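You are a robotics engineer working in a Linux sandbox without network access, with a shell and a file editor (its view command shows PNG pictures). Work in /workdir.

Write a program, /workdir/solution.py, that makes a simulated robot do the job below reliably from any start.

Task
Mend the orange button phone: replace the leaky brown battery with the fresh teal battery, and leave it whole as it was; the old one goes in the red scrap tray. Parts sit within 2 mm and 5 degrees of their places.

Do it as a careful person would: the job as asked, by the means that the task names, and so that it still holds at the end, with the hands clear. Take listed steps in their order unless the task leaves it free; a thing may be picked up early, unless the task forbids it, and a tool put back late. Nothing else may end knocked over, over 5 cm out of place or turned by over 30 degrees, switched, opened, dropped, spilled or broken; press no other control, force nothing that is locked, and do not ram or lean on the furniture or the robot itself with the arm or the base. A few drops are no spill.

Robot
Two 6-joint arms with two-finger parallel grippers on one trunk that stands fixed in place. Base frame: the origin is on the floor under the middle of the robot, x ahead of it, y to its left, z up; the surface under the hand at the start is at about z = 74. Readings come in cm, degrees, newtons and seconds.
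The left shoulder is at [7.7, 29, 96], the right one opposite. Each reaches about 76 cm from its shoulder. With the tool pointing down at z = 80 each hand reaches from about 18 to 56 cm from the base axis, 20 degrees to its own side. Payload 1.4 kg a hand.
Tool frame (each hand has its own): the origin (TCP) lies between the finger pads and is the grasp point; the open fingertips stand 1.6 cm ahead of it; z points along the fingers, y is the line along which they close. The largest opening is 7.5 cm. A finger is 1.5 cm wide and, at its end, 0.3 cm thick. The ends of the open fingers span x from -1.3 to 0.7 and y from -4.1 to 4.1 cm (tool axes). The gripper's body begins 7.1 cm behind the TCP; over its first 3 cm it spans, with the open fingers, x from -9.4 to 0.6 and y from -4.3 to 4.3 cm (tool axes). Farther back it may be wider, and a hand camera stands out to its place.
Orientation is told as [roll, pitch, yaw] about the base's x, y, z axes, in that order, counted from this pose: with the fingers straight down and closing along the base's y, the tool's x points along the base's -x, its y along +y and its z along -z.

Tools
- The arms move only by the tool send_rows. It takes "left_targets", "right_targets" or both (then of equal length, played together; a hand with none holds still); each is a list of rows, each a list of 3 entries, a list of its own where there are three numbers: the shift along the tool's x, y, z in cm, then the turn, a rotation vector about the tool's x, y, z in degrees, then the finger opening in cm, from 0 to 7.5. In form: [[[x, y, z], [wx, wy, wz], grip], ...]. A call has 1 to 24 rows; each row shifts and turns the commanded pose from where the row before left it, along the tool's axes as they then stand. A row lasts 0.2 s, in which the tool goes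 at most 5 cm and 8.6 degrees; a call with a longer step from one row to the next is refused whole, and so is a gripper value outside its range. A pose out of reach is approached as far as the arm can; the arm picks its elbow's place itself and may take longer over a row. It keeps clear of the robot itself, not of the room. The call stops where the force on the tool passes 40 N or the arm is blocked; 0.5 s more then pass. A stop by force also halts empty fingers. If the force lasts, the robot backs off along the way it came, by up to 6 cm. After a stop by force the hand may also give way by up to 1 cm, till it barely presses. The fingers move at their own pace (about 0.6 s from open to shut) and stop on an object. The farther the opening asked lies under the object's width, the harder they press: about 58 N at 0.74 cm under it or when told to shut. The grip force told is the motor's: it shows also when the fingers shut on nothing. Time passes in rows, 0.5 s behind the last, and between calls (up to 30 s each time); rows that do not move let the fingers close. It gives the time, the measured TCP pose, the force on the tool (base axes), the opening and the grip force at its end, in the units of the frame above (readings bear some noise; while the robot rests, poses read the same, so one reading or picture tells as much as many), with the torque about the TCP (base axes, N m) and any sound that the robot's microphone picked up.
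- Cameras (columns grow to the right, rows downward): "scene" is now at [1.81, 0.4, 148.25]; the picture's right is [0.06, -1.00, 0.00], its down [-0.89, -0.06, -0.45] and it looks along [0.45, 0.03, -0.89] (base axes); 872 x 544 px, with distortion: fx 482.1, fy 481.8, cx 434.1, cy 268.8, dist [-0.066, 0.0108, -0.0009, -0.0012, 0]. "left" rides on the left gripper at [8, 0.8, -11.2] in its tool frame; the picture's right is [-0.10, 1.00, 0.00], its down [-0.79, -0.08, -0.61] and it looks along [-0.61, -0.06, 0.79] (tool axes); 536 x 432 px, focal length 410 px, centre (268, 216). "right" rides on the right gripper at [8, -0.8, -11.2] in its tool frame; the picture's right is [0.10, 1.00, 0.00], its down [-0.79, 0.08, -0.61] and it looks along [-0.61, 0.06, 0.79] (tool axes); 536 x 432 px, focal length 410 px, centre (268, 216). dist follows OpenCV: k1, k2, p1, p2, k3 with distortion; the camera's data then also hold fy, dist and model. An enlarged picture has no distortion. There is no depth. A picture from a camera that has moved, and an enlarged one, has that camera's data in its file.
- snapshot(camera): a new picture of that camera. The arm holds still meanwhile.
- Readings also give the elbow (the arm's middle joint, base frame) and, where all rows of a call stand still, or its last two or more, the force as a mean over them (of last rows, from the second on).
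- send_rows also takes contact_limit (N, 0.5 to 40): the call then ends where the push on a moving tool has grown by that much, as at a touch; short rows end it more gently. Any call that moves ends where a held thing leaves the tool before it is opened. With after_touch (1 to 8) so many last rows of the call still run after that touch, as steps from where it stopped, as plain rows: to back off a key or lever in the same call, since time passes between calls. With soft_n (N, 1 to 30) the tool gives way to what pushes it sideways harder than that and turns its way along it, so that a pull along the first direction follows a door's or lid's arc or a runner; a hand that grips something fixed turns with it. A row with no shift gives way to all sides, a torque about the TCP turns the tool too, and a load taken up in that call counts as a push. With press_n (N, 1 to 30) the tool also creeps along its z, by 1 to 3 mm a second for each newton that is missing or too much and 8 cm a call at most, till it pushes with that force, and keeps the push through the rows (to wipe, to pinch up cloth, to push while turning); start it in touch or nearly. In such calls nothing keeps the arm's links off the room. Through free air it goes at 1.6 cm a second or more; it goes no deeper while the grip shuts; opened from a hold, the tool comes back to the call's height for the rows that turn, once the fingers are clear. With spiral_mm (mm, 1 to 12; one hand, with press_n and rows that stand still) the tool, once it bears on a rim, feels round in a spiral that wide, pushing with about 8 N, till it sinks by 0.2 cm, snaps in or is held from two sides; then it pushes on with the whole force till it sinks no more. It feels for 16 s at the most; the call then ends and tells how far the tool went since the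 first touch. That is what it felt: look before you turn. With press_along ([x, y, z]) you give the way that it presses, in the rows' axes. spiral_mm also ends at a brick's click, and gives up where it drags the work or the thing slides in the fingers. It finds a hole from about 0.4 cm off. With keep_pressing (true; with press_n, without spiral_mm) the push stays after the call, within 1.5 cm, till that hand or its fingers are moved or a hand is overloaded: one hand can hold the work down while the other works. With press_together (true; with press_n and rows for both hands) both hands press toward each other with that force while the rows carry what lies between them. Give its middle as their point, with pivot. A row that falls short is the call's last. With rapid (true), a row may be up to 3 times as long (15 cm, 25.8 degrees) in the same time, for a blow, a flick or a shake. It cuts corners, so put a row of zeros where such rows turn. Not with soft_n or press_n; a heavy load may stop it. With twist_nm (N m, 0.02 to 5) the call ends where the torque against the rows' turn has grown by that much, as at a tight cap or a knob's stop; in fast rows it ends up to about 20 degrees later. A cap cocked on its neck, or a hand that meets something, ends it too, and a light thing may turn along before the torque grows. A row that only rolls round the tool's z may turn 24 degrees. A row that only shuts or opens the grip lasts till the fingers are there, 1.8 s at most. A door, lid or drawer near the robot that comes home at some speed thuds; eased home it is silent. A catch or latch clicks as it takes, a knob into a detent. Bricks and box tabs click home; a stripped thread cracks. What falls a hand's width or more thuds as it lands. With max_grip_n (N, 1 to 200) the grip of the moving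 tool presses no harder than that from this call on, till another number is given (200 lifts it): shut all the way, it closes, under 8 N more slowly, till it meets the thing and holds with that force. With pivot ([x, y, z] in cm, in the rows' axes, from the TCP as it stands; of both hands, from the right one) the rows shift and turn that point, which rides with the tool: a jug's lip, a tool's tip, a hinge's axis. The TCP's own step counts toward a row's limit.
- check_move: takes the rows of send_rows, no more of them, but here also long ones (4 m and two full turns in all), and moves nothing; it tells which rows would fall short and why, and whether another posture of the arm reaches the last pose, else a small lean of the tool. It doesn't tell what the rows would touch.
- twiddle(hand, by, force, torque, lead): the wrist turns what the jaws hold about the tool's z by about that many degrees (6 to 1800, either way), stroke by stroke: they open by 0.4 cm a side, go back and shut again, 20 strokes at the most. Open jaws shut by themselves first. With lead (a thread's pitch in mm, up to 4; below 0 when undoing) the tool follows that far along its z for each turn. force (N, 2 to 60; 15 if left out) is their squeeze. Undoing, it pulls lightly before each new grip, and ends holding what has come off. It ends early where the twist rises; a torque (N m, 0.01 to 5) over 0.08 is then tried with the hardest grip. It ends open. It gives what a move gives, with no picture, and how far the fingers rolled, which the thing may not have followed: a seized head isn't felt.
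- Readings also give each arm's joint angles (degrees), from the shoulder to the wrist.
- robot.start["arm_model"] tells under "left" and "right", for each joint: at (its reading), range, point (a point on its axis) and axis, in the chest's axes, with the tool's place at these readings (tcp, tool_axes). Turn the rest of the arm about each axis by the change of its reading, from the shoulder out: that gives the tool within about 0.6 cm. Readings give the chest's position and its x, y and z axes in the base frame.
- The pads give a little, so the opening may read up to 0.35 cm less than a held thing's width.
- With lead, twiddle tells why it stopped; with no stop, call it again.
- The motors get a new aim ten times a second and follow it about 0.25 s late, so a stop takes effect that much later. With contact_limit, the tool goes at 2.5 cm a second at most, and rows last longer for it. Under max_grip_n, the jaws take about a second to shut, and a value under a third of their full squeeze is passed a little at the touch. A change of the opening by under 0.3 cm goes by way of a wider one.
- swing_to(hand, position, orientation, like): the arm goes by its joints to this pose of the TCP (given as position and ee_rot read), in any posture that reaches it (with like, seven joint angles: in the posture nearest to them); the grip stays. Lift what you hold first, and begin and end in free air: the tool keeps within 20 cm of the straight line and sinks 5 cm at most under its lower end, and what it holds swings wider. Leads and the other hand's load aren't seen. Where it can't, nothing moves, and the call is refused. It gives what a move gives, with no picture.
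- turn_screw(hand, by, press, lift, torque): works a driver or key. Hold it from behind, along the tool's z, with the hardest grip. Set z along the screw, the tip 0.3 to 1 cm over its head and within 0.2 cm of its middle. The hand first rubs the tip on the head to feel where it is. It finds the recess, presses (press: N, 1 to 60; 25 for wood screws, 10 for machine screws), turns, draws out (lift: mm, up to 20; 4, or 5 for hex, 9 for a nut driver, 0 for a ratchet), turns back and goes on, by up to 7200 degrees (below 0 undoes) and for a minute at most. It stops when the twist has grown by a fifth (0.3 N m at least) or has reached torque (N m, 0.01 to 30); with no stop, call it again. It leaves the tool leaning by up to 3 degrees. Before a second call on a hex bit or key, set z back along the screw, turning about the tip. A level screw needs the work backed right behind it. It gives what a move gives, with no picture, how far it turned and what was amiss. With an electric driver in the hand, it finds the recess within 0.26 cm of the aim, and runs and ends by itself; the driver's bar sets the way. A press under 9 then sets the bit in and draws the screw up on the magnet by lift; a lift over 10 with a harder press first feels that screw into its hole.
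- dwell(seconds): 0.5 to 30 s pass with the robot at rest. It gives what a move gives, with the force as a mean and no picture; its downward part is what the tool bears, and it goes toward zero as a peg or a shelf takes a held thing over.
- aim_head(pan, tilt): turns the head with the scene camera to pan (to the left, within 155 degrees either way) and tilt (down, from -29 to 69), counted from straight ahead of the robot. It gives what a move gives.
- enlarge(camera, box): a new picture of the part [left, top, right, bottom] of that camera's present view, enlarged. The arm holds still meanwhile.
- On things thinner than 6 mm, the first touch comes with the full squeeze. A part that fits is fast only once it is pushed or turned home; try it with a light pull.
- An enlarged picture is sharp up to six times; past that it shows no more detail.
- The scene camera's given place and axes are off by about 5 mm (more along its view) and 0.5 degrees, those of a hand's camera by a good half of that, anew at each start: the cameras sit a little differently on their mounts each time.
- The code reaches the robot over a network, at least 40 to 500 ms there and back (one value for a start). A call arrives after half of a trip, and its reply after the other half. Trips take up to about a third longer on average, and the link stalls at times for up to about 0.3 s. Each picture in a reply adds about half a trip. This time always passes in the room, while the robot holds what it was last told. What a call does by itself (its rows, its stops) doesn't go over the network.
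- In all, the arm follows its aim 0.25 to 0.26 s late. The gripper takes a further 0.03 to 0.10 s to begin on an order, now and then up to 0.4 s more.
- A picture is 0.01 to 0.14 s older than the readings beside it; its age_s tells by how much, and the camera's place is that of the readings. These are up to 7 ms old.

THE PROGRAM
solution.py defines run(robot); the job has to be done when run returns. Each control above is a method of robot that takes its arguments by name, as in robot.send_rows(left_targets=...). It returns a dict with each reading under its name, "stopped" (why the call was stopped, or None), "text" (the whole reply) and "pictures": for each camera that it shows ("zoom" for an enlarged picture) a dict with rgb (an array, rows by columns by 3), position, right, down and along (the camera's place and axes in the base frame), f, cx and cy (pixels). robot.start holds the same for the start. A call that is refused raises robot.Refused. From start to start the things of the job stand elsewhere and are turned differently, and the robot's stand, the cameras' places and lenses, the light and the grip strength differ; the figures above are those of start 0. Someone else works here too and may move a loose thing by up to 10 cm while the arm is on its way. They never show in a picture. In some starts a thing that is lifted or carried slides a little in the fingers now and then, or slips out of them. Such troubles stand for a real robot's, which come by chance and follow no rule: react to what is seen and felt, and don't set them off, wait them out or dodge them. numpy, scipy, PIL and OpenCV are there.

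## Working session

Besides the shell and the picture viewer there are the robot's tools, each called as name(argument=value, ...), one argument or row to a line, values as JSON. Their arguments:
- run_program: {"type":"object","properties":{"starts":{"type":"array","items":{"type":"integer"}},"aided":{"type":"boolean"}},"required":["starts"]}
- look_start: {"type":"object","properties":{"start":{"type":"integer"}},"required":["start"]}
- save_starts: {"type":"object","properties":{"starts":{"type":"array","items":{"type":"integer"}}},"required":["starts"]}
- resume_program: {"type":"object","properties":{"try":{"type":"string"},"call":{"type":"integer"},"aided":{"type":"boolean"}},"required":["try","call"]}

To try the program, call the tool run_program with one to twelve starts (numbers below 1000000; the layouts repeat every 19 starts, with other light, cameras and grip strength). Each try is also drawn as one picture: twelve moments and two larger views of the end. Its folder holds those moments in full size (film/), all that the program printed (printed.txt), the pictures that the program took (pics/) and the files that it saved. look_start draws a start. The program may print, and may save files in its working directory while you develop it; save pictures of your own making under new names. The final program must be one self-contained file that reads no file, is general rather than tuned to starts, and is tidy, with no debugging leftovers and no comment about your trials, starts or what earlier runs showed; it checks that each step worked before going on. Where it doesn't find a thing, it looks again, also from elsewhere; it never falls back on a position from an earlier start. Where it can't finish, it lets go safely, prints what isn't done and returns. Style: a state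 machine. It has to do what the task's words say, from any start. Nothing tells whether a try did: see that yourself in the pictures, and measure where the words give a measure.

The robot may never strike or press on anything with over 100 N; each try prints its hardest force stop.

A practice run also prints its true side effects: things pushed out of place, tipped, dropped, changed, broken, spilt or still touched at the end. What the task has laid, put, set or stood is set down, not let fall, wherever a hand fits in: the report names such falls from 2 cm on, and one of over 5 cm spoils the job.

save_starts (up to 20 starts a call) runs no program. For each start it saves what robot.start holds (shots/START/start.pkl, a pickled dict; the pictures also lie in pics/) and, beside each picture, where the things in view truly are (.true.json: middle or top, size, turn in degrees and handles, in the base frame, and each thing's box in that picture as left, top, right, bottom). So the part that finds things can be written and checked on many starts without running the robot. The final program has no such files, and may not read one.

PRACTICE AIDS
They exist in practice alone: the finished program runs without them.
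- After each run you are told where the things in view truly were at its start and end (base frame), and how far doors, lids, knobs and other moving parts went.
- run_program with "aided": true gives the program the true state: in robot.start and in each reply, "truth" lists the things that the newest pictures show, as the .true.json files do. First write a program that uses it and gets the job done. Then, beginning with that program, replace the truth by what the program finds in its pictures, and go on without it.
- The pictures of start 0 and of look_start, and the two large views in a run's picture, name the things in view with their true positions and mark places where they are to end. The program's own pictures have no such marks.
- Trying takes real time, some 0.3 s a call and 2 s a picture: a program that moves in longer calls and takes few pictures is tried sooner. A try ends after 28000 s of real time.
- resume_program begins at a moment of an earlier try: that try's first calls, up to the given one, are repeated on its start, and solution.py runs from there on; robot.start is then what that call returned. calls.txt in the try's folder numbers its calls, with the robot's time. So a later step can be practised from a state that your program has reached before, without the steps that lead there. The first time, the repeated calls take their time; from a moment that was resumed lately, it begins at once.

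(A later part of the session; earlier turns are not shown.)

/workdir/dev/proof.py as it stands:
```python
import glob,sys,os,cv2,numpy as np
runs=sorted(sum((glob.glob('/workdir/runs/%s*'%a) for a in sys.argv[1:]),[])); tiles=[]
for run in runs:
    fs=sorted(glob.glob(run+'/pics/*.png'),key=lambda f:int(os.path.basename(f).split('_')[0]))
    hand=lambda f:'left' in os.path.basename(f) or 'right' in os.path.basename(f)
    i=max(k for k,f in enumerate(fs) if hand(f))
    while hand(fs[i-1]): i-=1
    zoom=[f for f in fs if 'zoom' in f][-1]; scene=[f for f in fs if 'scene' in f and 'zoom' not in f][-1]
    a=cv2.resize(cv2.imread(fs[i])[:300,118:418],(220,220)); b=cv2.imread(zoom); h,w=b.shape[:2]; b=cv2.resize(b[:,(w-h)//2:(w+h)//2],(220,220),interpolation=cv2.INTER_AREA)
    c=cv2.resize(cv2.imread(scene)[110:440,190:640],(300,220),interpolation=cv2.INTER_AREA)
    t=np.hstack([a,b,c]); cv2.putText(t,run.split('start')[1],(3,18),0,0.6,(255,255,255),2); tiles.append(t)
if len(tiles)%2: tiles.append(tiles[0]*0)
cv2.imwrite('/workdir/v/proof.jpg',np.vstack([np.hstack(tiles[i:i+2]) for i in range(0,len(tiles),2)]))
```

run_program(
  starts=[9000,9001,9002,9003,9004,9005,9006,9007,9008,9009,9010,9011],
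)

```text
start 9000: the program ran to its end; ended at 316 s after 205 calls; force stops 0; side effects: none; picture: runs/072_start9000/film.png
truly, at the start (base frame, cm): orange button phone middle [43.5, 9.7, 75.3], turned -76.0 degrees; fresh teal battery middle [45.6, -1.4, 75.6], turned -87.0 degrees; orange battery cover middle [41.7, 9.2, 75.7], turned -76.0 degrees; scrap top [23.7, 26.4, 74.4], turned -87.0 degrees; red scrap tray middle [23.7, 26.4, 75.5], turned -87.0 degrees; blue repair pad middle [42.3, 4.6, 74.6], turned -87.0 degrees; battery leaflet middle [67.4, -11.3, 87.3], turned -90.0 degrees
truly, at the end (base frame, cm): orange button phone middle [43.3, 9.6, 75.3], turned -76.0 degrees; orange battery cover middle [41.6, 9.1, 75.7], turned -76.0 degrees; leaky brown battery middle [25.1, 25.7, 74.7], turned -88.0 degrees; scrap top [23.7, 26.4, 74.4], turned -87.0 degrees; red scrap tray middle [23.7, 26.4, 75.5], turned -87.0 degrees; blue repair pad middle [42.3, 4.6, 74.6], turned -87.0 degrees
PREPARE
SURVEY
LIFT_COVER
PUT_ASIDE
SURVEY
FIND_PART
TAKE_PART
SCRAP_OLD
SURVEY
FIND_PART
TAKE_PART
SEAT_FRESH
SURVEY
FIND_PART
TAKE_PART
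SEAT_COVER
FASTEN_COVER
SURVEY
INSPECT
The phone has its fresh battery and is closed; the old battery is in the scrap tray.

start 9001: the program ran to its end; ended at 224 s after 210 calls; force stops 0; side effects: none; picture: runs/072_start9001/film.png
truly, at the start (base frame, cm): orange button phone middle [34.5, -15.7, 75.3], turned -84.0 degrees; fresh teal battery middle [39.6, -26.2, 75.6], turned -98.0 degrees; orange battery cover middle [32.8, -15.9, 75.7], turned -84.0 degrees; scrap top [35.6, 10.1, 74.4], turned -84.0 degrees; red scrap tray middle [35.6, 10.1, 75.5], turned -84.0 degrees; blue repair pad middle [37.5, -19.6, 74.6], turned -98.0 degrees; battery leaflet middle [62.9, -25.4, 87.3], turned -88.0 degrees
truly, at the end (base frame, cm): orange button phone middle [33.6, -15.4, 75.3], turned -85.0 degrees; fresh teal battery middle [32.1, -15.5, 75.6], turned -84.0 degrees; orange battery cover middle [31.8, -15.5, 75.7], turned -85.0 degrees; leaky brown battery middle [36.9, 9.6, 74.7], turned -136.0 degrees; scrap top [35.6, 10.1, 74.4], turned -84.0 degrees; blue repair pad middle [37.5, -19.7, 74.6], turned -98.0 degrees; red scrap tray middle [35.6, 10.1, 75.5], turned -84.0 degrees; battery leaflet middle [62.9, -25.4, 87.3], turned -88.0 degrees
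PREPARE
SURVEY
LIFT_COVER
PUT_ASIDE
SURVEY
FIND_PART
TAKE_PART
SCRAP_OLD
SURVEY
FIND_PART
TAKE_PART
SEAT_FRESH
SURVEY
FIND_PART
TAKE_PART
SEAT_COVER
FASTEN_COVER
SURVEY
INSPECT
The phone has its fresh battery and is closed; the old battery is in the scrap tray.

start 9002: the program ran to its end; ended at 223 s after 200 calls; force stops 0; side effects: none; picture: runs/072_start9002/film.png
truly, at the start (base frame, cm): orange button phone middle [40.7, -4.9, 75.3], turned -104.0 degrees; fresh teal battery middle [39.6, -15.9, 75.6], turned -103.0 degrees; orange battery cover middle [39.0, -4.5, 75.7], turned -104.0 degrees; scrap top [28.8, 18.3, 74.4], turned -67.0 degrees; red scrap tray middle [28.8, 18.3, 75.5], turned -67.0 degrees; blue repair pad middle [38.1, -9.1, 74.6], turned -103.0 degrees; battery leaflet middle [65.6, -21.7, 87.3], turned -88.0 degrees
truly, at the end (base frame, cm): orange button phone middle [40.8, -5.1, 75.3], turned -105.0 degrees; orange battery cover middle [39.0, -4.6, 75.7], turned -105.0 degrees; leaky brown battery middle [29.6, 18.0, 74.7], turned -45.0 degrees; scrap top [28.8, 18.3, 74.4], turned -67.0 degrees; red scrap tray middle [28.8, 18.3, 75.5], turned -67.0 degrees; blue repair pad middle [38.1, -9.1, 74.6], turned -103.0 degrees; battery leaflet middle [65.6, -21.7, 87.3], turned -88.0 degrees
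PREPARE
SURVEY
LIFT_COVER
PUT_ASIDE
SURVEY
FIND_PART
TAKE_PART
SCRAP_OLD
SURVEY
FIND_PART
TAKE_PART
SEAT_FRESH
SURVEY
FIND_PART
TAKE_PART
SEAT_COVER
FASTEN_COVER
SURVEY
INSPECT
The phone has its fresh battery and is closed; the old battery is in the scrap tray.

start 9003: the program ran to its end; ended at 251 s after 219 calls; force stops 0; side effects: none; picture: runs/072_start9003/film.png
truly, at the start (base frame, cm): orange button phone middle [38.1, -6.4, 75.3], turned -121.0 degrees; fresh teal battery middle [42.1, -16.7, 75.6], turned -107.0 degrees; orange battery cover middle [36.6, -5.5, 75.7], turned -121.0 degrees; scrap top [45.4, 14.2, 74.4], turned -58.0 degrees; blue repair pad middle [41.0, -9.9, 74.6], turned -107.0 degrees; red scrap tray middle [45.4, 14.2, 75.5], turned -58.0 degrees
truly, at the end (base frame, cm): orange button phone middle [38.4, -6.4, 75.3], turned -123.0 degrees; orange battery cover middle [36.9, -5.4, 75.7], turned -123.0 degrees; leaky brown battery middle [45.5, 14.1, 74.7], turned -91.0 degrees; scrap top [45.4, 14.2, 74.4], turned -58.0 degrees; blue repair pad middle [41.0, -9.9, 74.6], turned -107.0 degrees; red scrap tray middle [45.4, 14.2, 75.5], turned -58.0 degrees
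PREPARE
SURVEY
LIFT_COVER
PUT_ASIDE
SURVEY
FIND_PART
TAKE_PART
SCRAP_OLD
SURVEY
FIND_PART
TAKE_PART
SEAT_FRESH
SURVEY
FIND_PART
TAKE_PART
SEAT_COVER
FASTEN_COVER
SURVEY
INSPECT
The phone has its fresh battery and is closed; the old battery is in the scrap tray.

start 9004: the program ran to its end; ended at 400 s after 271 calls; force stops 0; side effects: none; picture: runs/072_start9004/film.png
truly, at the start (base frame, cm): orange button phone middle [37.3, -4.2, 75.3], turned -113.0 degrees; fresh teal battery middle [39.4, -13.2, 75.6], turned -122.0 degrees; orange battery cover middle [35.6, -3.5, 75.7], turned -113.0 degrees; scrap top [35.1, 17.3, 74.4], turned -87.0 degrees; red scrap tray middle [35.1, 17.3, 75.5], turned -87.0 degrees; blue repair pad middle [40.2, -6.3, 74.6], turned -122.0 degrees; battery leaflet middle [68.5, -5.6, 87.3], turned -85.0 degrees
truly, at the end (base frame, cm): orange button phone middle [37.1, -3.2, 75.3], turned -112.0 degrees; orange battery cover middle [35.4, -2.5, 75.7], turned -112.0 degrees; leaky brown battery middle [36.6, 16.7, 74.7], turned -90.0 degrees; scrap top [35.1, 17.3, 74.4], turned -87.0 degrees; red scrap tray middle [35.1, 17.3, 75.5], turned -87.0 degrees; blue repair pad middle [40.2, -6.3, 74.6], turned -122.0 degrees
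PREPARE
SURVEY
LIFT_COVER
PUT_ASIDE
SURVEY
FIND_PART
TAKE_PART
SCRAP_OLD
SURVEY
FIND_PART
TAKE_PART
SEAT_FRESH
  trouble: the fresh battery left the fingers
RECOVER
SURVEY
FIND_PART
DRAW_CLEAR
SURVEY
FIND_PART
TAKE_PART
SEAT_FRESH
SURVEY
FIND_PART
TAKE_PART
  trouble: the cover has moved
RECOVER
SURVEY
FIND_PART
TAKE_PART
SEAT_COVER
FASTEN_COVER
SURVEY
INSPECT
The phone has its fresh battery and is closed; the old battery is in the scrap tray.

start 9005: the program ran to its end; ended at 277 s after 198 calls; force stops 0; side effects: none; picture: runs/072_start9005/film.png
truly, at the start (base frame, cm): orange button phone middle [41.6, -17.7, 75.3], turned -97.0 degrees; fresh teal battery middle [41.4, -25.3, 75.6], turned -107.0 degrees; orange battery cover middle [39.8, -17.5, 75.7], turned -97.0 degrees; scrap top [35.8, 15.9, 74.4], turned -72.0 degrees; red scrap tray middle [35.8, 15.9, 75.5], turned -72.0 degrees; blue repair pad middle [40.4, -18.5, 74.6], turned -107.0 degrees; battery leaflet middle [68.1, -9.5, 87.3], turned -94.0 degrees
truly, at the end (base frame, cm): orange button phone middle [41.0, -17.9, 75.3], turned -96.0 degrees; orange battery cover middle [39.2, -17.7, 75.7], turned -96.0 degrees; leaky brown battery middle [36.4, 18.0, 74.7], turned -41.0 degrees; scrap top [35.8, 15.9, 74.4], turned -72.0 degrees; red scrap tray middle [35.8, 15.9, 75.5], turned -72.0 degrees; blue repair pad middle [40.4, -18.5, 74.6], turned -107.0 degrees
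PREPARE
SURVEY
LIFT_COVER
PUT_ASIDE
SURVEY
FIND_PART
TAKE_PART
SCRAP_OLD
SURVEY
FIND_PART
TAKE_PART
SEAT_FRESH
SURVEY
FIND_PART
TAKE_PART
SEAT_COVER
FASTEN_COVER
SURVEY
INSPECT
The phone has its fresh battery and is closed; the old battery is in the scrap tray.

start 9006: the program ran to its end; ended at 259 s after 209 calls; force stops 0; side effects: none; picture: runs/072_start9006/film.png
truly, at the start (base frame, cm): orange button phone middle [37.4, -5.7, 75.3], turned -124.0 degrees; fresh teal battery middle [38.5, -13.6, 75.6], turned -122.0 degrees; orange battery cover middle [35.9, -4.7, 75.7], turned -124.0 degrees; scrap top [33.9, 23.1, 74.4], turned -90.0 degrees; red scrap tray middle [33.9, 23.1, 75.5], turned -90.0 degrees; blue repair pad middle [39.2, -6.7, 74.6], turned -122.0 degrees; battery leaflet middle [71.4, -16.7, 87.3], turned -77.0 degrees
truly, at the end (base frame, cm): orange button phone middle [37.0, -5.4, 75.3], turned -124.0 degrees; orange battery cover middle [35.5, -4.4, 75.7], turned -124.0 degrees; leaky brown battery middle [33.9, 23.5, 74.7], turned -91.0 degrees; scrap top [33.9, 23.1, 74.4], turned -91.0 degrees; red scrap tray middle [33.9, 23.1, 75.5], turned -91.0 degrees; blue repair pad middle [39.1, -6.7, 74.6], turned -122.0 degrees
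PREPARE
SURVEY
LIFT_COVER
PUT_ASIDE
SURVEY
FIND_PART
TAKE_PART
SCRAP_OLD
SURVEY
FIND_PART
TAKE_PART
SEAT_FRESH
SURVEY
FIND_PART
TAKE_PART
SEAT_COVER
FASTEN_COVER
SURVEY
INSPECT
The phone has its fresh battery and is closed; the old battery is in the scrap tray.

start 9007: the program ran to its end; ended at 307 s after 213 calls; force stops 0; side effects: none; picture: runs/072_start9007/film.png
truly, at the start (base frame, cm): orange button phone middle [37.1, -4.2, 75.3], turned -127.0 degrees; fresh teal battery middle [37.8, -16.9, 75.6], turned -115.0 degrees; orange battery cover middle [35.7, -3.2, 75.7], turned -127.0 degrees; scrap top [27.7, 19.2, 74.4], turned -91.0 degrees; red scrap tray middle [27.7, 19.2, 75.5], turned -91.0 degrees; blue repair pad middle [37.7, -10.0, 74.6], turned -115.0 degrees; battery leaflet middle [69.7, -0.2, 87.3], turned -95.0 degrees
truly, at the end (base frame, cm): orange button phone middle [37.4, -4.4, 75.3], turned -127.0 degrees; orange battery cover middle [35.9, -3.3, 75.7], turned -127.0 degrees; leaky brown battery middle [27.5, 18.3, 74.7], turned -139.0 degrees; scrap top [27.7, 19.2, 74.4], turned -91.0 degrees; red scrap tray middle [27.7, 19.2, 75.5], turned -91.0 degrees; blue repair pad middle [37.7, -10.0, 74.6], turned -115.0 degrees
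PREPARE
SURVEY
LIFT_COVER
PUT_ASIDE
SURVEY
FIND_PART
TAKE_PART
SCRAP_OLD
SURVEY
FIND_PART
TAKE_PART
SEAT_FRESH
SURVEY
FIND_PART
TAKE_PART
SEAT_COVER
FASTEN_COVER
SURVEY
INSPECT
The phone has its fresh battery and is closed; the old battery is in the scrap tray.

start 9008: the program ran to its end; ended at 241 s after 220 calls; force stops 0; side effects: none; picture: runs/072_start9008/film.png
truly, at the start (base frame, cm): orange button phone middle [42.8, -2.8, 75.3], turned -113.0 degrees; fresh teal battery middle [46.6, -13.8, 75.6], turned -98.0 degrees; orange battery cover middle [41.2, -2.1, 75.7], turned -113.0 degrees; scrap top [56.4, 14.7, 74.4], turned -77.0 degrees; blue repair pad middle [44.5, -7.2, 74.6], turned -98.0 degrees; red scrap tray middle [56.4, 14.7, 75.5], turned -77.0 degrees
truly, at the end (base frame, cm): orange button phone middle [42.8, -2.5, 75.3], turned -113.0 degrees; orange battery cover middle [41.1, -1.8, 75.7], turned -113.0 degrees; leaky brown battery middle [57.8, 15.1, 74.7], turned -92.0 degrees; scrap top [56.4, 14.7, 74.4], turned -77.0 degrees; blue repair pad middle [44.5, -7.2, 74.6], turned -98.0 degrees; red scrap tray middle [56.4, 14.7, 75.5], turned -77.0 degrees
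PREPARE
SURVEY
LIFT_COVER
PUT_ASIDE
SURVEY
FIND_PART
TAKE_PART
SCRAP_OLD
SURVEY
FIND_PART
TAKE_PART
SEAT_FRESH
SURVEY
FIND_PART
TAKE_PART
SEAT_COVER
FASTEN_COVER
SURVEY
INSPECT
The phone has its fresh battery and is closed; the old battery is in the scrap tray.

start 9009: the program ran to its end; ended at 264 s after 213 calls; force stops 0; side effects: none; picture: runs/072_start9009/film.png
truly, at the start (base frame, cm): orange button phone middle [38.1, -11.9, 75.3], turned -75.0 degrees; fresh teal battery middle [39.3, -17.6, 75.6], turned -72.0 degrees; orange battery cover middle [36.4, -12.4, 75.7], turned -75.0 degrees; scrap top [37.7, 18.1, 74.4], turned -111.0 degrees; blue repair pad middle [34.5, -12.6, 74.6], turned -72.0 degrees; red scrap tray middle [37.7, 18.1, 75.5], turned -111.0 degrees; battery leaflet middle [63.7, -12.1, 87.3], turned -87.0 degrees
truly, at the end (base frame, cm): orange button phone middle [37.8, -12.1, 75.3], turned -72.0 degrees; orange battery cover middle [36.0, -12.7, 75.7], turned -72.0 degrees; leaky brown battery middle [37.2, 17.4, 74.7], turned -38.0 degrees; scrap top [37.7, 18.1, 74.4], turned -111.0 degrees; red scrap tray middle [37.7, 18.1, 75.5], turned -111.0 degrees; blue repair pad middle [34.5, -12.6, 74.6], turned -72.0 degrees
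PREPARE
SURVEY
LIFT_COVER
PUT_ASIDE
SURVEY
FIND_PART
TAKE_PART
SCRAP_OLD
SURVEY
FIND_PART
TAKE_PART
SEAT_FRESH
SURVEY
FIND_PART
TAKE_PART
SEAT_COVER
FASTEN_COVER
SURVEY
INSPECT
The phone has its fresh battery and is closed; the old battery is in the scrap tray.

start 9010: the program ran to its end; ended at 261 s after 221 calls; force stops 0; side effects: none; picture: runs/072_start9010/film.png
truly, at the start (base frame, cm): orange button phone middle [38.1, -7.1, 75.3], turned -136.0 degrees; fresh teal battery middle [38.9, -19.4, 75.6], turned -118.0 degrees; orange battery cover middle [36.8, -5.9, 75.7], turned -136.0 degrees; blue repair pad middle [39.1, -12.5, 74.6], turned -118.0 degrees; red scrap tray middle [45.0, 19.9, 75.5], turned -127.0 degrees; battery leaflet middle [69.5, -14.0, 87.3], turned -92.0 degrees
truly, at the end (base frame, cm): orange button phone middle [37.9, -6.3, 75.3], turned -136.0 degrees; orange battery cover middle [36.7, -5.0, 75.7], turned -136.0 degrees; leaky brown battery middle [44.8, 19.3, 74.7], turned -87.0 degrees; scrap top [45.0, 19.9, 74.4], turned -127.0 degrees; red scrap tray middle [45.0, 19.9, 75.5], turned -127.0 degrees; blue repair pad middle [39.1, -12.5, 74.6], turned -118.0 degrees
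PREPARE
SURVEY
LIFT_COVER
PUT_ASIDE
SURVEY
FIND_PART
TAKE_PART
SCRAP_OLD
SURVEY
FIND_PART
TAKE_PART
SEAT_FRESH
SURVEY
FIND_PART
TAKE_PART
SEAT_COVER
FASTEN_COVER
SURVEY
INSPECT
The phone has its fresh battery and is closed; the old battery is in the scrap tray.

start 9011: the program ran to its end; ended at 236 s after 219 calls; force stops 0; side effects: none; picture: runs/072_start9011/film.png
truly, at the start (base frame, cm): orange button phone middle [42.8, -4.7, 75.3], turned -71.0 degrees; fresh teal battery middle [47.5, -12.9, 75.6], turned -59.0 degrees; orange battery cover middle [41.1, -5.3, 75.7], turned -71.0 degrees; scrap top [48.6, 25.4, 74.4], turned -63.0 degrees; blue repair pad middle [41.7, -9.1, 74.6], turned -59.0 degrees; red scrap tray middle [48.6, 25.4, 75.5], turned -63.0 degrees
truly, at the end (base frame, cm): orange button phone middle [42.8, -5.6, 75.3], turned -70.0 degrees; orange battery cover middle [41.1, -6.2, 75.7], turned -70.0 degrees; leaky brown battery middle [50.0, 24.6, 74.7], turned -91.0 degrees; scrap top [48.6, 25.4, 74.4], turned -63.0 degrees; red scrap tray middle [48.6, 25.4, 75.5], turned -63.0 degrees; blue repair pad middle [41.8, -9.1, 74.6], turned -59.0 degrees
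PREPARE
SURVEY
LIFT_COVER
PUT_ASIDE
SURVEY
FIND_PART
TAKE_PART
SCRAP_OLD
SURVEY
FIND_PART
TAKE_PART
SEAT_FRESH
SURVEY
FIND_PART
TAKE_PART
SEAT_COVER
FASTEN_COVER
SURVEY
INSPECT
The phone has its fresh battery and is closed; the old battery is in the scrap tray.
```

```bash
cd /workdir && python3 dev/proof.py 072
```

```text
(no output)
```

View /workdir/v/proof.jpg

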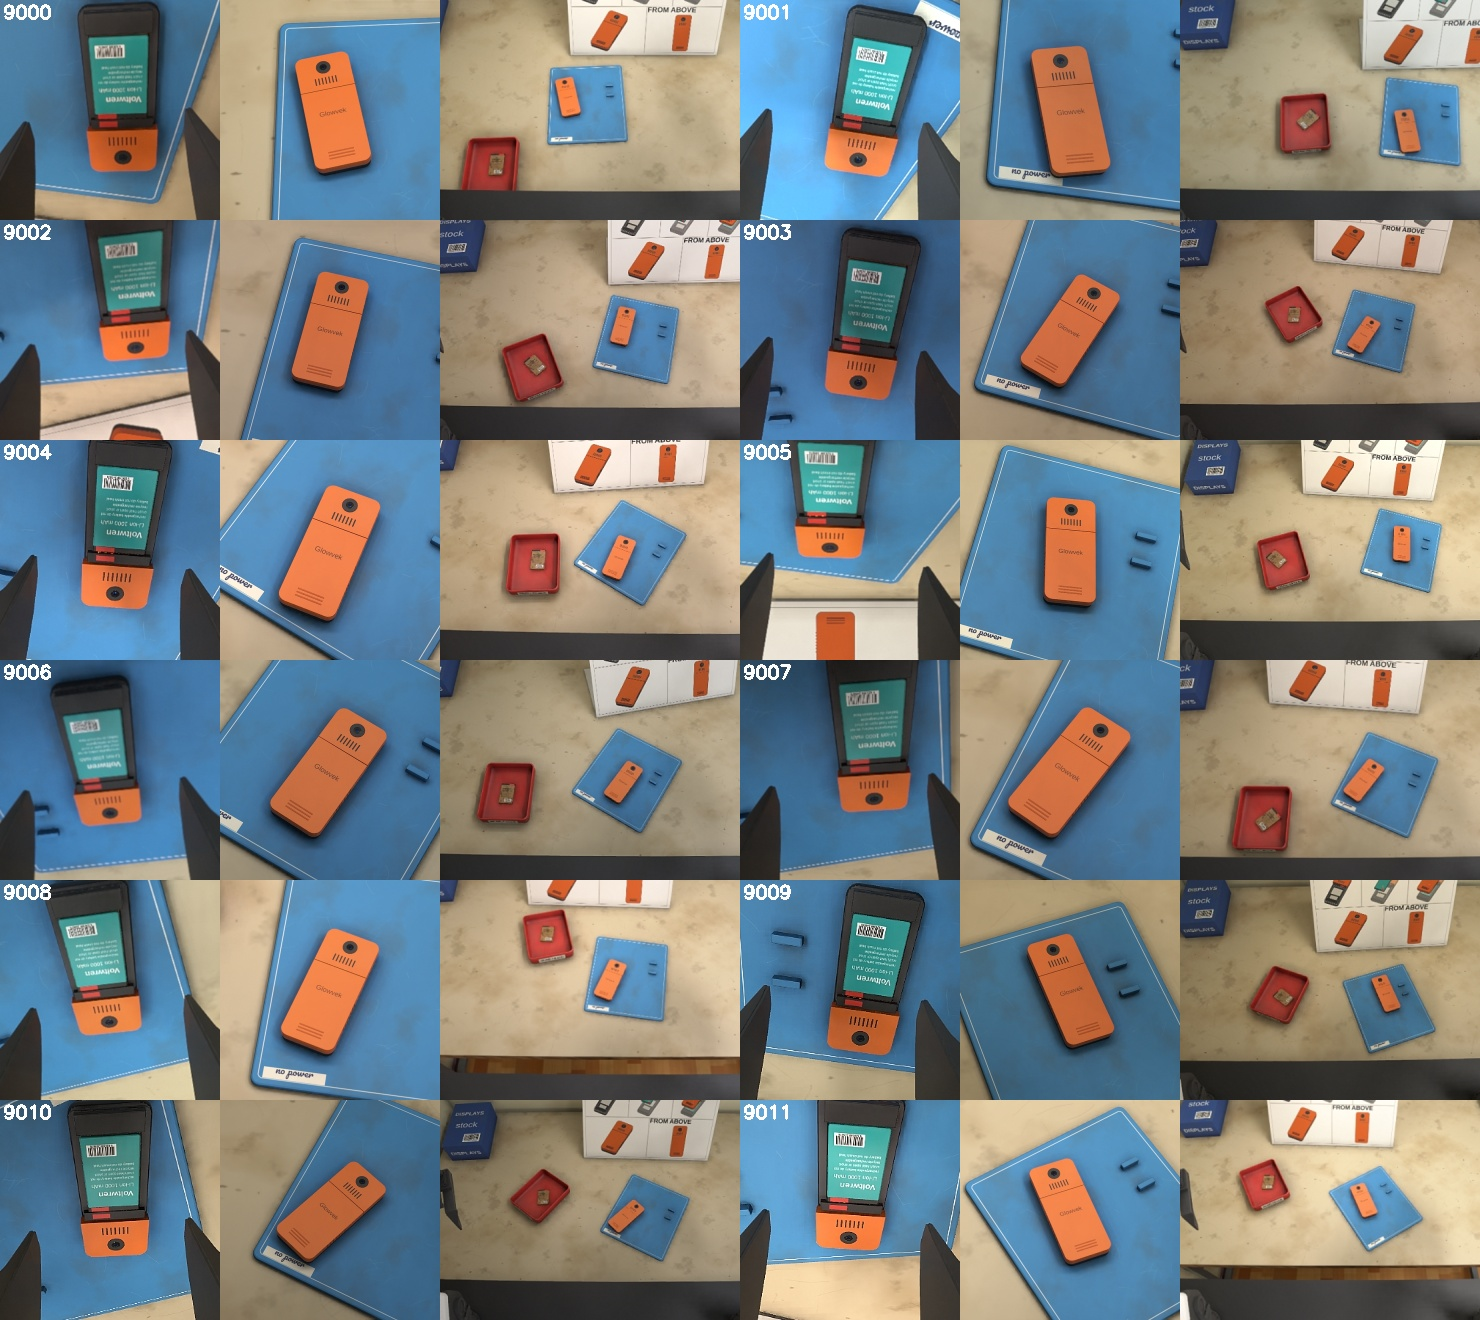

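run_program(
  starts=[9012,9013,9014,9015,9016,9017,9018,9019,9020,9021,9022,9023],
)

```text
start 9012: the program ran to its end; ended at 230 s after 200 calls; force stops 0; side effects: none; picture: runs/073_start9012/film.png
truly, at the start (base frame, cm): orange button phone middle [41.1, -11.3, 75.3], turned -71.0 degrees; fresh teal battery middle [49.3, -21.3, 75.6], turned -81.0 degrees; orange battery cover middle [39.4, -11.9, 75.7], turned -71.0 degrees; scrap top [33.2, 10.1, 74.4], turned -92.0 degrees; red scrap tray middle [33.2, 10.1, 75.5], turned -92.0 degrees; blue repair pad middle [45.4, -15.6, 74.6], turned -81.0 degrees; battery leaflet middle [73.1, -18.0, 87.3], turned -96.0 degrees
truly, at the end (base frame, cm): orange button phone middle [41.0, -11.5, 75.3], turned -71.0 degrees; fresh teal battery middle [39.5, -12.0, 75.6], turned -71.0 degrees; orange battery cover middle [39.3, -12.1, 75.7], turned -70.0 degrees; leaky brown battery middle [33.6, 10.4, 74.7], turned -139.0 degrees; scrap top [33.2, 10.1, 74.4], turned -92.0 degrees; red scrap tray middle [33.2, 10.1, 75.5], turned -92.0 degrees; blue repair pad middle [45.4, -15.6, 74.6], turned -81.0 degrees
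PREPARE
SURVEY
LIFT_COVER
PUT_ASIDE
SURVEY
FIND_PART
TAKE_PART
SCRAP_OLD
SURVEY
FIND_PART
TAKE_PART
SEAT_FRESH
SURVEY
FIND_PART
TAKE_PART
SEAT_COVER
FASTEN_COVER
SURVEY
INSPECT
The phone has its fresh battery and is closed; the old battery is in the scrap tray.

start 9013: the program ran to its end; ended at 278 s after 219 calls; force stops 0; side effects: none; picture: runs/073_start9013/film.png
truly, at the start (base frame, cm): orange button phone middle [50.0, -6.2, 75.3], turned -100.0 degrees; fresh teal battery middle [45.8, -14.0, 75.6], turned -113.0 degrees; orange battery cover middle [48.2, -5.9, 75.7], turned -100.0 degrees; scrap top [58.2, 16.9, 74.4], turned -97.0 degrees; blue repair pad middle [45.5, -7.1, 74.6], turned -113.0 degrees; red scrap tray middle [58.2, 16.9, 75.5], turned -97.0 degrees
truly, at the end (base frame, cm): orange button phone middle [50.1, -6.4, 75.3], turned -100.0 degrees; orange battery cover middle [48.3, -6.0, 75.7], turned -100.0 degrees; leaky brown battery middle [60.9, 17.1, 74.7], turned -93.0 degrees; scrap top [58.2, 16.9, 74.4], turned -97.0 degrees; blue repair pad middle [45.5, -7.1, 74.6], turned -113.0 degrees; red scrap tray middle [58.2, 16.9, 75.5], turned -97.0 degrees
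PREPARE
SURVEY
LIFT_COVER
  trouble: the right hand does not see the closed phone
RECOVER
SURVEY
LIFT_COVER
PUT_ASIDE
SURVEY
FIND_PART
TAKE_PART
SCRAP_OLD
SURVEY
FIND_PART
TAKE_PART
SEAT_FRESH
SURVEY
FIND_PART
TAKE_PART
SEAT_COVER
FASTEN_COVER
SURVEY
INSPECT
The phone has its fresh battery and is closed; the old battery is in the scrap tray.

start 9014: the program ran to its end; ended at 284 s after 204 calls; force stops 0; side effects: none; picture: runs/073_start9014/film.png
truly, at the start (base frame, cm): orange button phone middle [31.0, -16.6, 75.3], turned -128.0 degrees; fresh teal battery middle [29.8, -29.6, 75.6], turned -125.0 degrees; orange battery cover middle [29.6, -15.5, 75.7], turned -128.0 degrees; scrap top [26.4, 6.1, 74.4], turned -55.0 degrees; red scrap tray middle [26.4, 6.1, 75.5], turned -55.0 degrees; blue repair pad middle [30.8, -22.8, 74.6], turned -125.0 degrees; battery leaflet middle [65.6, -15.9, 87.3], turned -85.0 degrees
truly, at the end (base frame, cm): orange button phone middle [31.1, -17.0, 75.3], turned -129.0 degrees; orange battery cover middle [29.6, -15.9, 75.7], turned -129.0 degrees; leaky brown battery middle [26.2, 5.7, 74.7], turned -92.0 degrees; scrap top [26.4, 6.1, 74.4], turned -55.0 degrees; blue repair pad middle [30.8, -22.8, 74.6], turned -125.0 degrees; red scrap tray middle [26.4, 6.1, 75.5], turned -55.0 degrees
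PREPARE
SURVEY
LIFT_COVER
PUT_ASIDE
SURVEY
FIND_PART
TAKE_PART
SCRAP_OLD
SURVEY
FIND_PART
TAKE_PART
SEAT_FRESH
SURVEY
FIND_PART
TAKE_PART
SEAT_COVER
FASTEN_COVER
SURVEY
INSPECT
The phone has its fresh battery and is closed; the old battery is in the scrap tray.

start 9015: the program ran to its end; ended at 288 s after 223 calls; force stops 0; side effects: none; picture: runs/073_start9015/film.png
truly, at the start (base frame, cm): orange button phone middle [38.0, -1.7, 75.3], turned -85.0 degrees; fresh teal battery middle [45.1, -8.6, 75.6], turned -75.0 degrees; orange battery cover middle [36.2, -1.9, 75.7], turned -85.0 degrees; scrap top [25.4, 19.5, 74.4], turned -71.0 degrees; blue repair pad middle [40.6, -3.4, 74.6], turned -75.0 degrees; red scrap tray middle [25.4, 19.5, 75.5], turned -71.0 degrees; battery leaflet middle [68.6, -6.1, 87.3], turned -84.0 degrees
truly, at the end (base frame, cm): orange button phone middle [38.0, -1.5, 75.3], turned -86.0 degrees; orange battery cover middle [36.2, -1.6, 75.7], turned -87.0 degrees; leaky brown battery middle [26.1, 19.0, 74.7], turned -89.0 degrees; scrap top [25.3, 19.7, 74.4], turned -71.0 degrees; red scrap tray middle [25.3, 19.7, 75.5], turned -71.0 degrees; blue repair pad middle [40.6, -3.4, 74.6], turned -75.0 degrees
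PREPARE
SURVEY
LIFT_COVER
PUT_ASIDE
SURVEY
FIND_PART
TAKE_PART
SCRAP_OLD
SURVEY
FIND_PART
TAKE_PART
SEAT_FRESH
SURVEY
FIND_PART
TAKE_PART
SEAT_COVER
FASTEN_COVER
SURVEY
INSPECT
The phone has its fresh battery and is closed; the old battery is in the scrap tray.

start 9016: the program ran to its end; ended at 340 s after 304 calls; force stops 0; side effects: none; picture: runs/073_start9016/film.png
truly, at the start (base frame, cm): orange button phone middle [39.6, -19.3, 75.3], turned -81.0 degrees; fresh teal battery middle [49.0, -25.5, 75.6], turned -75.0 degrees; orange battery cover middle [37.8, -19.6, 75.7], turned -81.0 degrees; scrap top [38.9, 5.0, 74.4], turned -103.0 degrees; red scrap tray middle [38.9, 5.0, 75.5], turned -103.0 degrees; blue repair pad middle [44.5, -20.3, 74.6], turned -75.0 degrees
truly, at the end (base frame, cm): orange button phone middle [39.5, -20.6, 75.3], turned -81.0 degrees; fresh teal battery middle [38.0, -20.8, 75.6], turned -81.0 degrees; orange battery cover middle [37.7, -20.9, 75.7], turned -81.0 degrees; leaky brown battery middle [39.3, 4.8, 74.7], turned -139.0 degrees; scrap top [38.9, 5.0, 74.4], turned -103.0 degrees; blue repair pad middle [44.5, -20.3, 74.6], turned -75.0 degrees; red scrap tray middle [38.9, 5.0, 75.5], turned -103.0 degrees
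PREPARE
SURVEY
LIFT_COVER
PUT_ASIDE
SURVEY
FIND_PART
TAKE_PART
SCRAP_OLD
SURVEY
FIND_PART
TAKE_PART
SEAT_FRESH
  trouble: the fresh battery does not lie in its bay
RECOVER
SURVEY
FIND_PART
TAKE_PART
PUT_ASIDE
SURVEY
FIND_PART
TAKE_PART
  trouble: the right hand does not see the fresh battery
RECOVER
SURVEY
FIND_PART
TAKE_PART
SEAT_FRESH
SURVEY
FIND_PART
TAKE_PART
SEAT_COVER
FASTEN_COVER
SURVEY
INSPECT
The phone has its fresh battery and is closed; the old battery is in the scrap tray.

start 9017: the program ran to its end; ended at 251 s after 215 calls; force stops 0; side effects: none; picture: runs/073_start9017/film.png
truly, at the start (base frame, cm): orange button phone middle [42.0, -8.7, 75.3], turned -114.0 degrees; fresh teal battery middle [41.6, -16.2, 75.6], turned -105.0 degrees; orange battery cover middle [40.4, -8.0, 75.7], turned -114.0 degrees; red scrap tray middle [40.6, 16.3, 75.5], turned -84.0 degrees; blue repair pad middle [40.3, -9.5, 74.6], turned -105.0 degrees; battery leaflet middle [66.7, -10.3, 87.3], turned -92.0 degrees
truly, at the end (base frame, cm): orange button phone middle [41.7, -8.3, 75.3], turned -114.0 degrees; orange battery cover middle [40.1, -7.5, 75.7], turned -114.0 degrees; leaky brown battery middle [41.2, 16.4, 74.7], turned -87.0 degrees; scrap top [40.6, 16.3, 74.4], turned -84.0 degrees; red scrap tray middle [40.6, 16.3, 75.5], turned -84.0 degrees; blue repair pad middle [40.3, -9.4, 74.6], turned -105.0 degrees
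PREPARE
SURVEY
LIFT_COVER
PUT_ASIDE
SURVEY
FIND_PART
TAKE_PART
SCRAP_OLD
SURVEY
FIND_PART
TAKE_PART
SEAT_FRESH
SURVEY
FIND_PART
TAKE_PART
SEAT_COVER
FASTEN_COVER
SURVEY
INSPECT
The phone has its fresh battery and is closed; the old battery is in the scrap tray.

start 9018: the program ran to its end; ended at 224 s after 200 calls; force stops 0; side effects: none; picture: runs/073_start9018/film.png
truly, at the start (base frame, cm): orange button phone middle [32.2, -8.9, 75.3], turned -65.0 degrees; fresh teal battery middle [36.8, -15.3, 75.6], turned -53.0 degrees; orange battery cover middle [30.5, -9.6, 75.7], turned -65.0 degrees; scrap top [32.8, 11.9, 74.4], turned -97.0 degrees; blue repair pad middle [30.6, -12.2, 74.6], turned -53.0 degrees; red scrap tray middle [32.8, 11.9, 75.5], turned -97.0 degrees; battery leaflet middle [58.5, -16.9, 87.3], turned -93.0 degrees
truly, at the end (base frame, cm): orange button phone middle [31.7, -9.4, 75.3], turned -66.0 degrees; fresh teal battery middle [30.3, -10.1, 75.6], turned -66.0 degrees; orange battery cover middle [30.0, -10.2, 75.7], turned -66.0 degrees; leaky brown battery middle [34.1, 10.7, 74.7], turned -139.0 degrees; scrap top [32.8, 11.9, 74.4], turned -97.0 degrees; blue repair pad middle [30.6, -12.2, 74.6], turned -53.0 degrees; red scrap tray middle [32.8, 11.9, 75.5], turned -97.0 degrees; battery leaflet middle [58.5, -16.9, 87.3], turned -93.0 degrees
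PREPARE
SURVEY
LIFT_COVER
PUT_ASIDE
SURVEY
FIND_PART
TAKE_PART
SCRAP_OLD
SURVEY
FIND_PART
TAKE_PART
SEAT_FRESH
SURVEY
FIND_PART
TAKE_PART
SEAT_COVER
FASTEN_COVER
SURVEY
INSPECT
The phone has its fresh battery and is closed; the old battery is in the scrap tray.

start 9019: the program ran to its end; ended at 232 s after 205 calls; force stops 0; side effects: none; picture: runs/073_start9019/film.png
truly, at the start (base frame, cm): orange button phone middle [43.5, 9.7, 75.3], turned -76.0 degrees; fresh teal battery middle [45.6, -1.4, 75.6], turned -87.0 degrees; orange battery cover middle [41.7, 9.2, 75.7], turned -76.0 degrees; scrap top [23.7, 26.4, 74.4], turned -87.0 degrees; red scrap tray middle [23.7, 26.4, 75.5], turned -87.0 degrees; blue repair pad middle [42.3, 4.6, 74.6], turned -87.0 degrees; battery leaflet middle [67.4, -11.3, 87.3], turned -90.0 degrees
truly, at the end (base frame, cm): orange button phone middle [43.5, 9.6, 75.3], turned -75.0 degrees; orange battery cover middle [41.8, 9.1, 75.7], turned -75.0 degrees; leaky brown battery middle [26.5, 25.7, 74.7], turned -88.0 degrees; scrap top [23.7, 26.4, 74.4], turned -87.0 degrees; red scrap tray middle [23.7, 26.4, 75.5], turned -87.0 degrees; blue repair pad middle [42.3, 4.6, 74.6], turned -87.0 degrees
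PREPARE
SURVEY
LIFT_COVER
PUT_ASIDE
SURVEY
FIND_PART
TAKE_PART
SCRAP_OLD
SURVEY
FIND_PART
TAKE_PART
SEAT_FRESH
SURVEY
FIND_PART
TAKE_PART
SEAT_COVER
FASTEN_COVER
SURVEY
INSPECT
The phone has its fresh battery and is closed; the old battery is in the scrap tray.

start 9020: the program ran to its end; ended at 305 s after 201 calls; force stops 0; side effects: none; picture: runs/073_start9020/film.png
truly, at the start (base frame, cm): orange button phone middle [34.5, -15.7, 75.3], turned -84.0 degrees; fresh teal battery middle [39.6, -26.2, 75.6], turned -98.0 degrees; orange battery cover middle [32.8, -15.9, 75.7], turned -84.0 degrees; scrap top [35.6, 10.1, 74.4], turned -84.0 degrees; red scrap tray middle [35.6, 10.1, 75.5], turned -84.0 degrees; blue repair pad middle [37.5, -19.6, 74.6], turned -98.0 degrees; battery leaflet middle [62.9, -25.4, 87.3], turned -88.0 degrees
truly, at the end (base frame, cm): orange button phone middle [33.9, -15.7, 75.3], turned -84.0 degrees; fresh teal battery middle [32.4, -15.9, 75.6], turned -84.0 degrees; orange battery cover middle [32.1, -15.9, 75.7], turned -84.0 degrees; leaky brown battery middle [34.5, 10.6, 74.7], turned -136.0 degrees; scrap top [35.6, 10.1, 74.4], turned -84.0 degrees; blue repair pad middle [37.5, -19.7, 74.6], turned -98.0 degrees; red scrap tray middle [35.6, 10.1, 75.5], turned -84.0 degrees; battery leaflet middle [62.9, -25.4, 87.3], turned -88.0 degrees
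PREPARE
SURVEY
LIFT_COVER
PUT_ASIDE
SURVEY
FIND_PART
TAKE_PART
SCRAP_OLD
SURVEY
FIND_PART
TAKE_PART
SEAT_FRESH
SURVEY
FIND_PART
TAKE_PART
SEAT_COVER
FASTEN_COVER
SURVEY
INSPECT
The phone has its fresh battery and is closed; the old battery is in the scrap tray.

start 9021: the program ran to its end; ended at 271 s after 205 calls; force stops 0; side effects: none; picture: runs/073_start9021/film.png
truly, at the start (base frame, cm): orange button phone middle [40.7, -4.9, 75.3], turned -104.0 degrees; fresh teal battery middle [39.6, -15.9, 75.6], turned -103.0 degrees; orange battery cover middle [39.0, -4.5, 75.7], turned -104.0 degrees; scrap top [28.8, 18.3, 74.4], turned -67.0 degrees; blue repair pad middle [38.1, -9.1, 74.6], turned -103.0 degrees; red scrap tray middle [28.8, 18.3, 75.5], turned -67.0 degrees; battery leaflet middle [65.6, -21.7, 87.3], turned -88.0 degrees
truly, at the end (base frame, cm): orange button phone middle [40.5, -4.8, 75.3], turned -104.0 degrees; orange battery cover middle [38.7, -4.4, 75.7], turned -104.0 degrees; leaky brown battery middle [29.2, 18.1, 74.7], turned -91.0 degrees; scrap top [28.8, 18.3, 74.4], turned -67.0 degrees; red scrap tray middle [28.8, 18.3, 75.5], turned -67.0 degrees; blue repair pad middle [38.1, -9.1, 74.6], turned -103.0 degrees; battery leaflet middle [65.6, -21.7, 87.3], turned -88.0 degrees
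PREPARE
SURVEY
LIFT_COVER
PUT_ASIDE
SURVEY
FIND_PART
TAKE_PART
SCRAP_OLD
SURVEY
FIND_PART
TAKE_PART
SEAT_FRESH
SURVEY
FIND_PART
TAKE_PART
SEAT_COVER
FASTEN_COVER
SURVEY
INSPECT
The phone has its fresh battery and is closed; the old battery is in the scrap tray.

start 9022: the program ran to its end; ended at 323 s after 233 calls; force stops 0; side effects: none; picture: runs/073_start9022/film.png
truly, at the start (base frame, cm): orange button phone middle [38.1, -6.4, 75.3], turned -121.0 degrees; fresh teal battery middle [42.1, -16.7, 75.6], turned -107.0 degrees; orange battery cover middle [36.6, -5.5, 75.7], turned -121.0 degrees; scrap top [45.4, 14.2, 74.4], turned -58.0 degrees; blue repair pad middle [41.0, -9.9, 74.6], turned -107.0 degrees; red scrap tray middle [45.4, 14.2, 75.5], turned -58.0 degrees; battery leaflet middle [73.2, -12.9, 87.3], turned -97.0 degrees
truly, at the end (base frame, cm): orange button phone middle [38.9, -6.8, 75.3], turned -125.0 degrees; orange battery cover middle [37.4, -5.7, 75.7], turned -125.0 degrees; leaky brown battery middle [46.2, 14.9, 74.7], turned -91.0 degrees; scrap top [45.4, 14.2, 74.4], turned -58.0 degrees; blue repair pad middle [41.0, -9.9, 74.6], turned -107.0 degrees; red scrap tray middle [45.4, 14.2, 75.5], turned -58.0 degrees
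PREPARE
SURVEY
LIFT_COVER
PUT_ASIDE
SURVEY
FIND_PART
TAKE_PART
SCRAP_OLD
SURVEY
FIND_PART
TAKE_PART
SEAT_FRESH
SURVEY
FIND_PART
TAKE_PART
SEAT_COVER
FASTEN_COVER
SURVEY
INSPECT
The phone has its fresh battery and is closed; the old battery is in the scrap tray.

start 9023: the program ran to its end; ended at 282 s after 208 calls; force stops 0; side effects: none; picture: runs/073_start9023/film.png
truly, at the start (base frame, cm): orange button phone middle [37.3, -4.2, 75.3], turned -113.0 degrees; fresh teal battery middle [39.4, -13.2, 75.6], turned -122.0 degrees; orange battery cover middle [35.6, -3.5, 75.7], turned -113.0 degrees; scrap top [35.1, 17.3, 74.4], turned -87.0 degrees; red scrap tray middle [35.1, 17.3, 75.5], turned -87.0 degrees; blue repair pad middle [40.2, -6.3, 74.6], turned -122.0 degrees; battery leaflet middle [68.5, -5.6, 87.3], turned -85.0 degrees
truly, at the end (base frame, cm): orange button phone middle [36.9, -3.7, 75.3], turned -112.0 degrees; orange battery cover middle [35.2, -3.0, 75.7], turned -112.0 degrees; leaky brown battery middle [35.7, 17.5, 74.7], turned -90.0 degrees; scrap top [35.1, 17.3, 74.4], turned -87.0 degrees; red scrap tray middle [35.1, 17.3, 75.5], turned -87.0 degrees; blue repair pad middle [40.2, -6.3, 74.6], turned -122.0 degrees
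PREPARE
SURVEY
LIFT_COVER
PUT_ASIDE
SURVEY
FIND_PART
TAKE_PART
SCRAP_OLD
SURVEY
FIND_PART
TAKE_PART
SEAT_FRESH
SURVEY
FIND_PART
TAKE_PART
SEAT_COVER
FASTEN_COVER
SURVEY
INSPECT
The phone has its fresh battery and is closed; the old battery is in the scrap tray.
```

```bash
cd /workdir && python3 dev/proof.py 073
```

```text
(no output)
```

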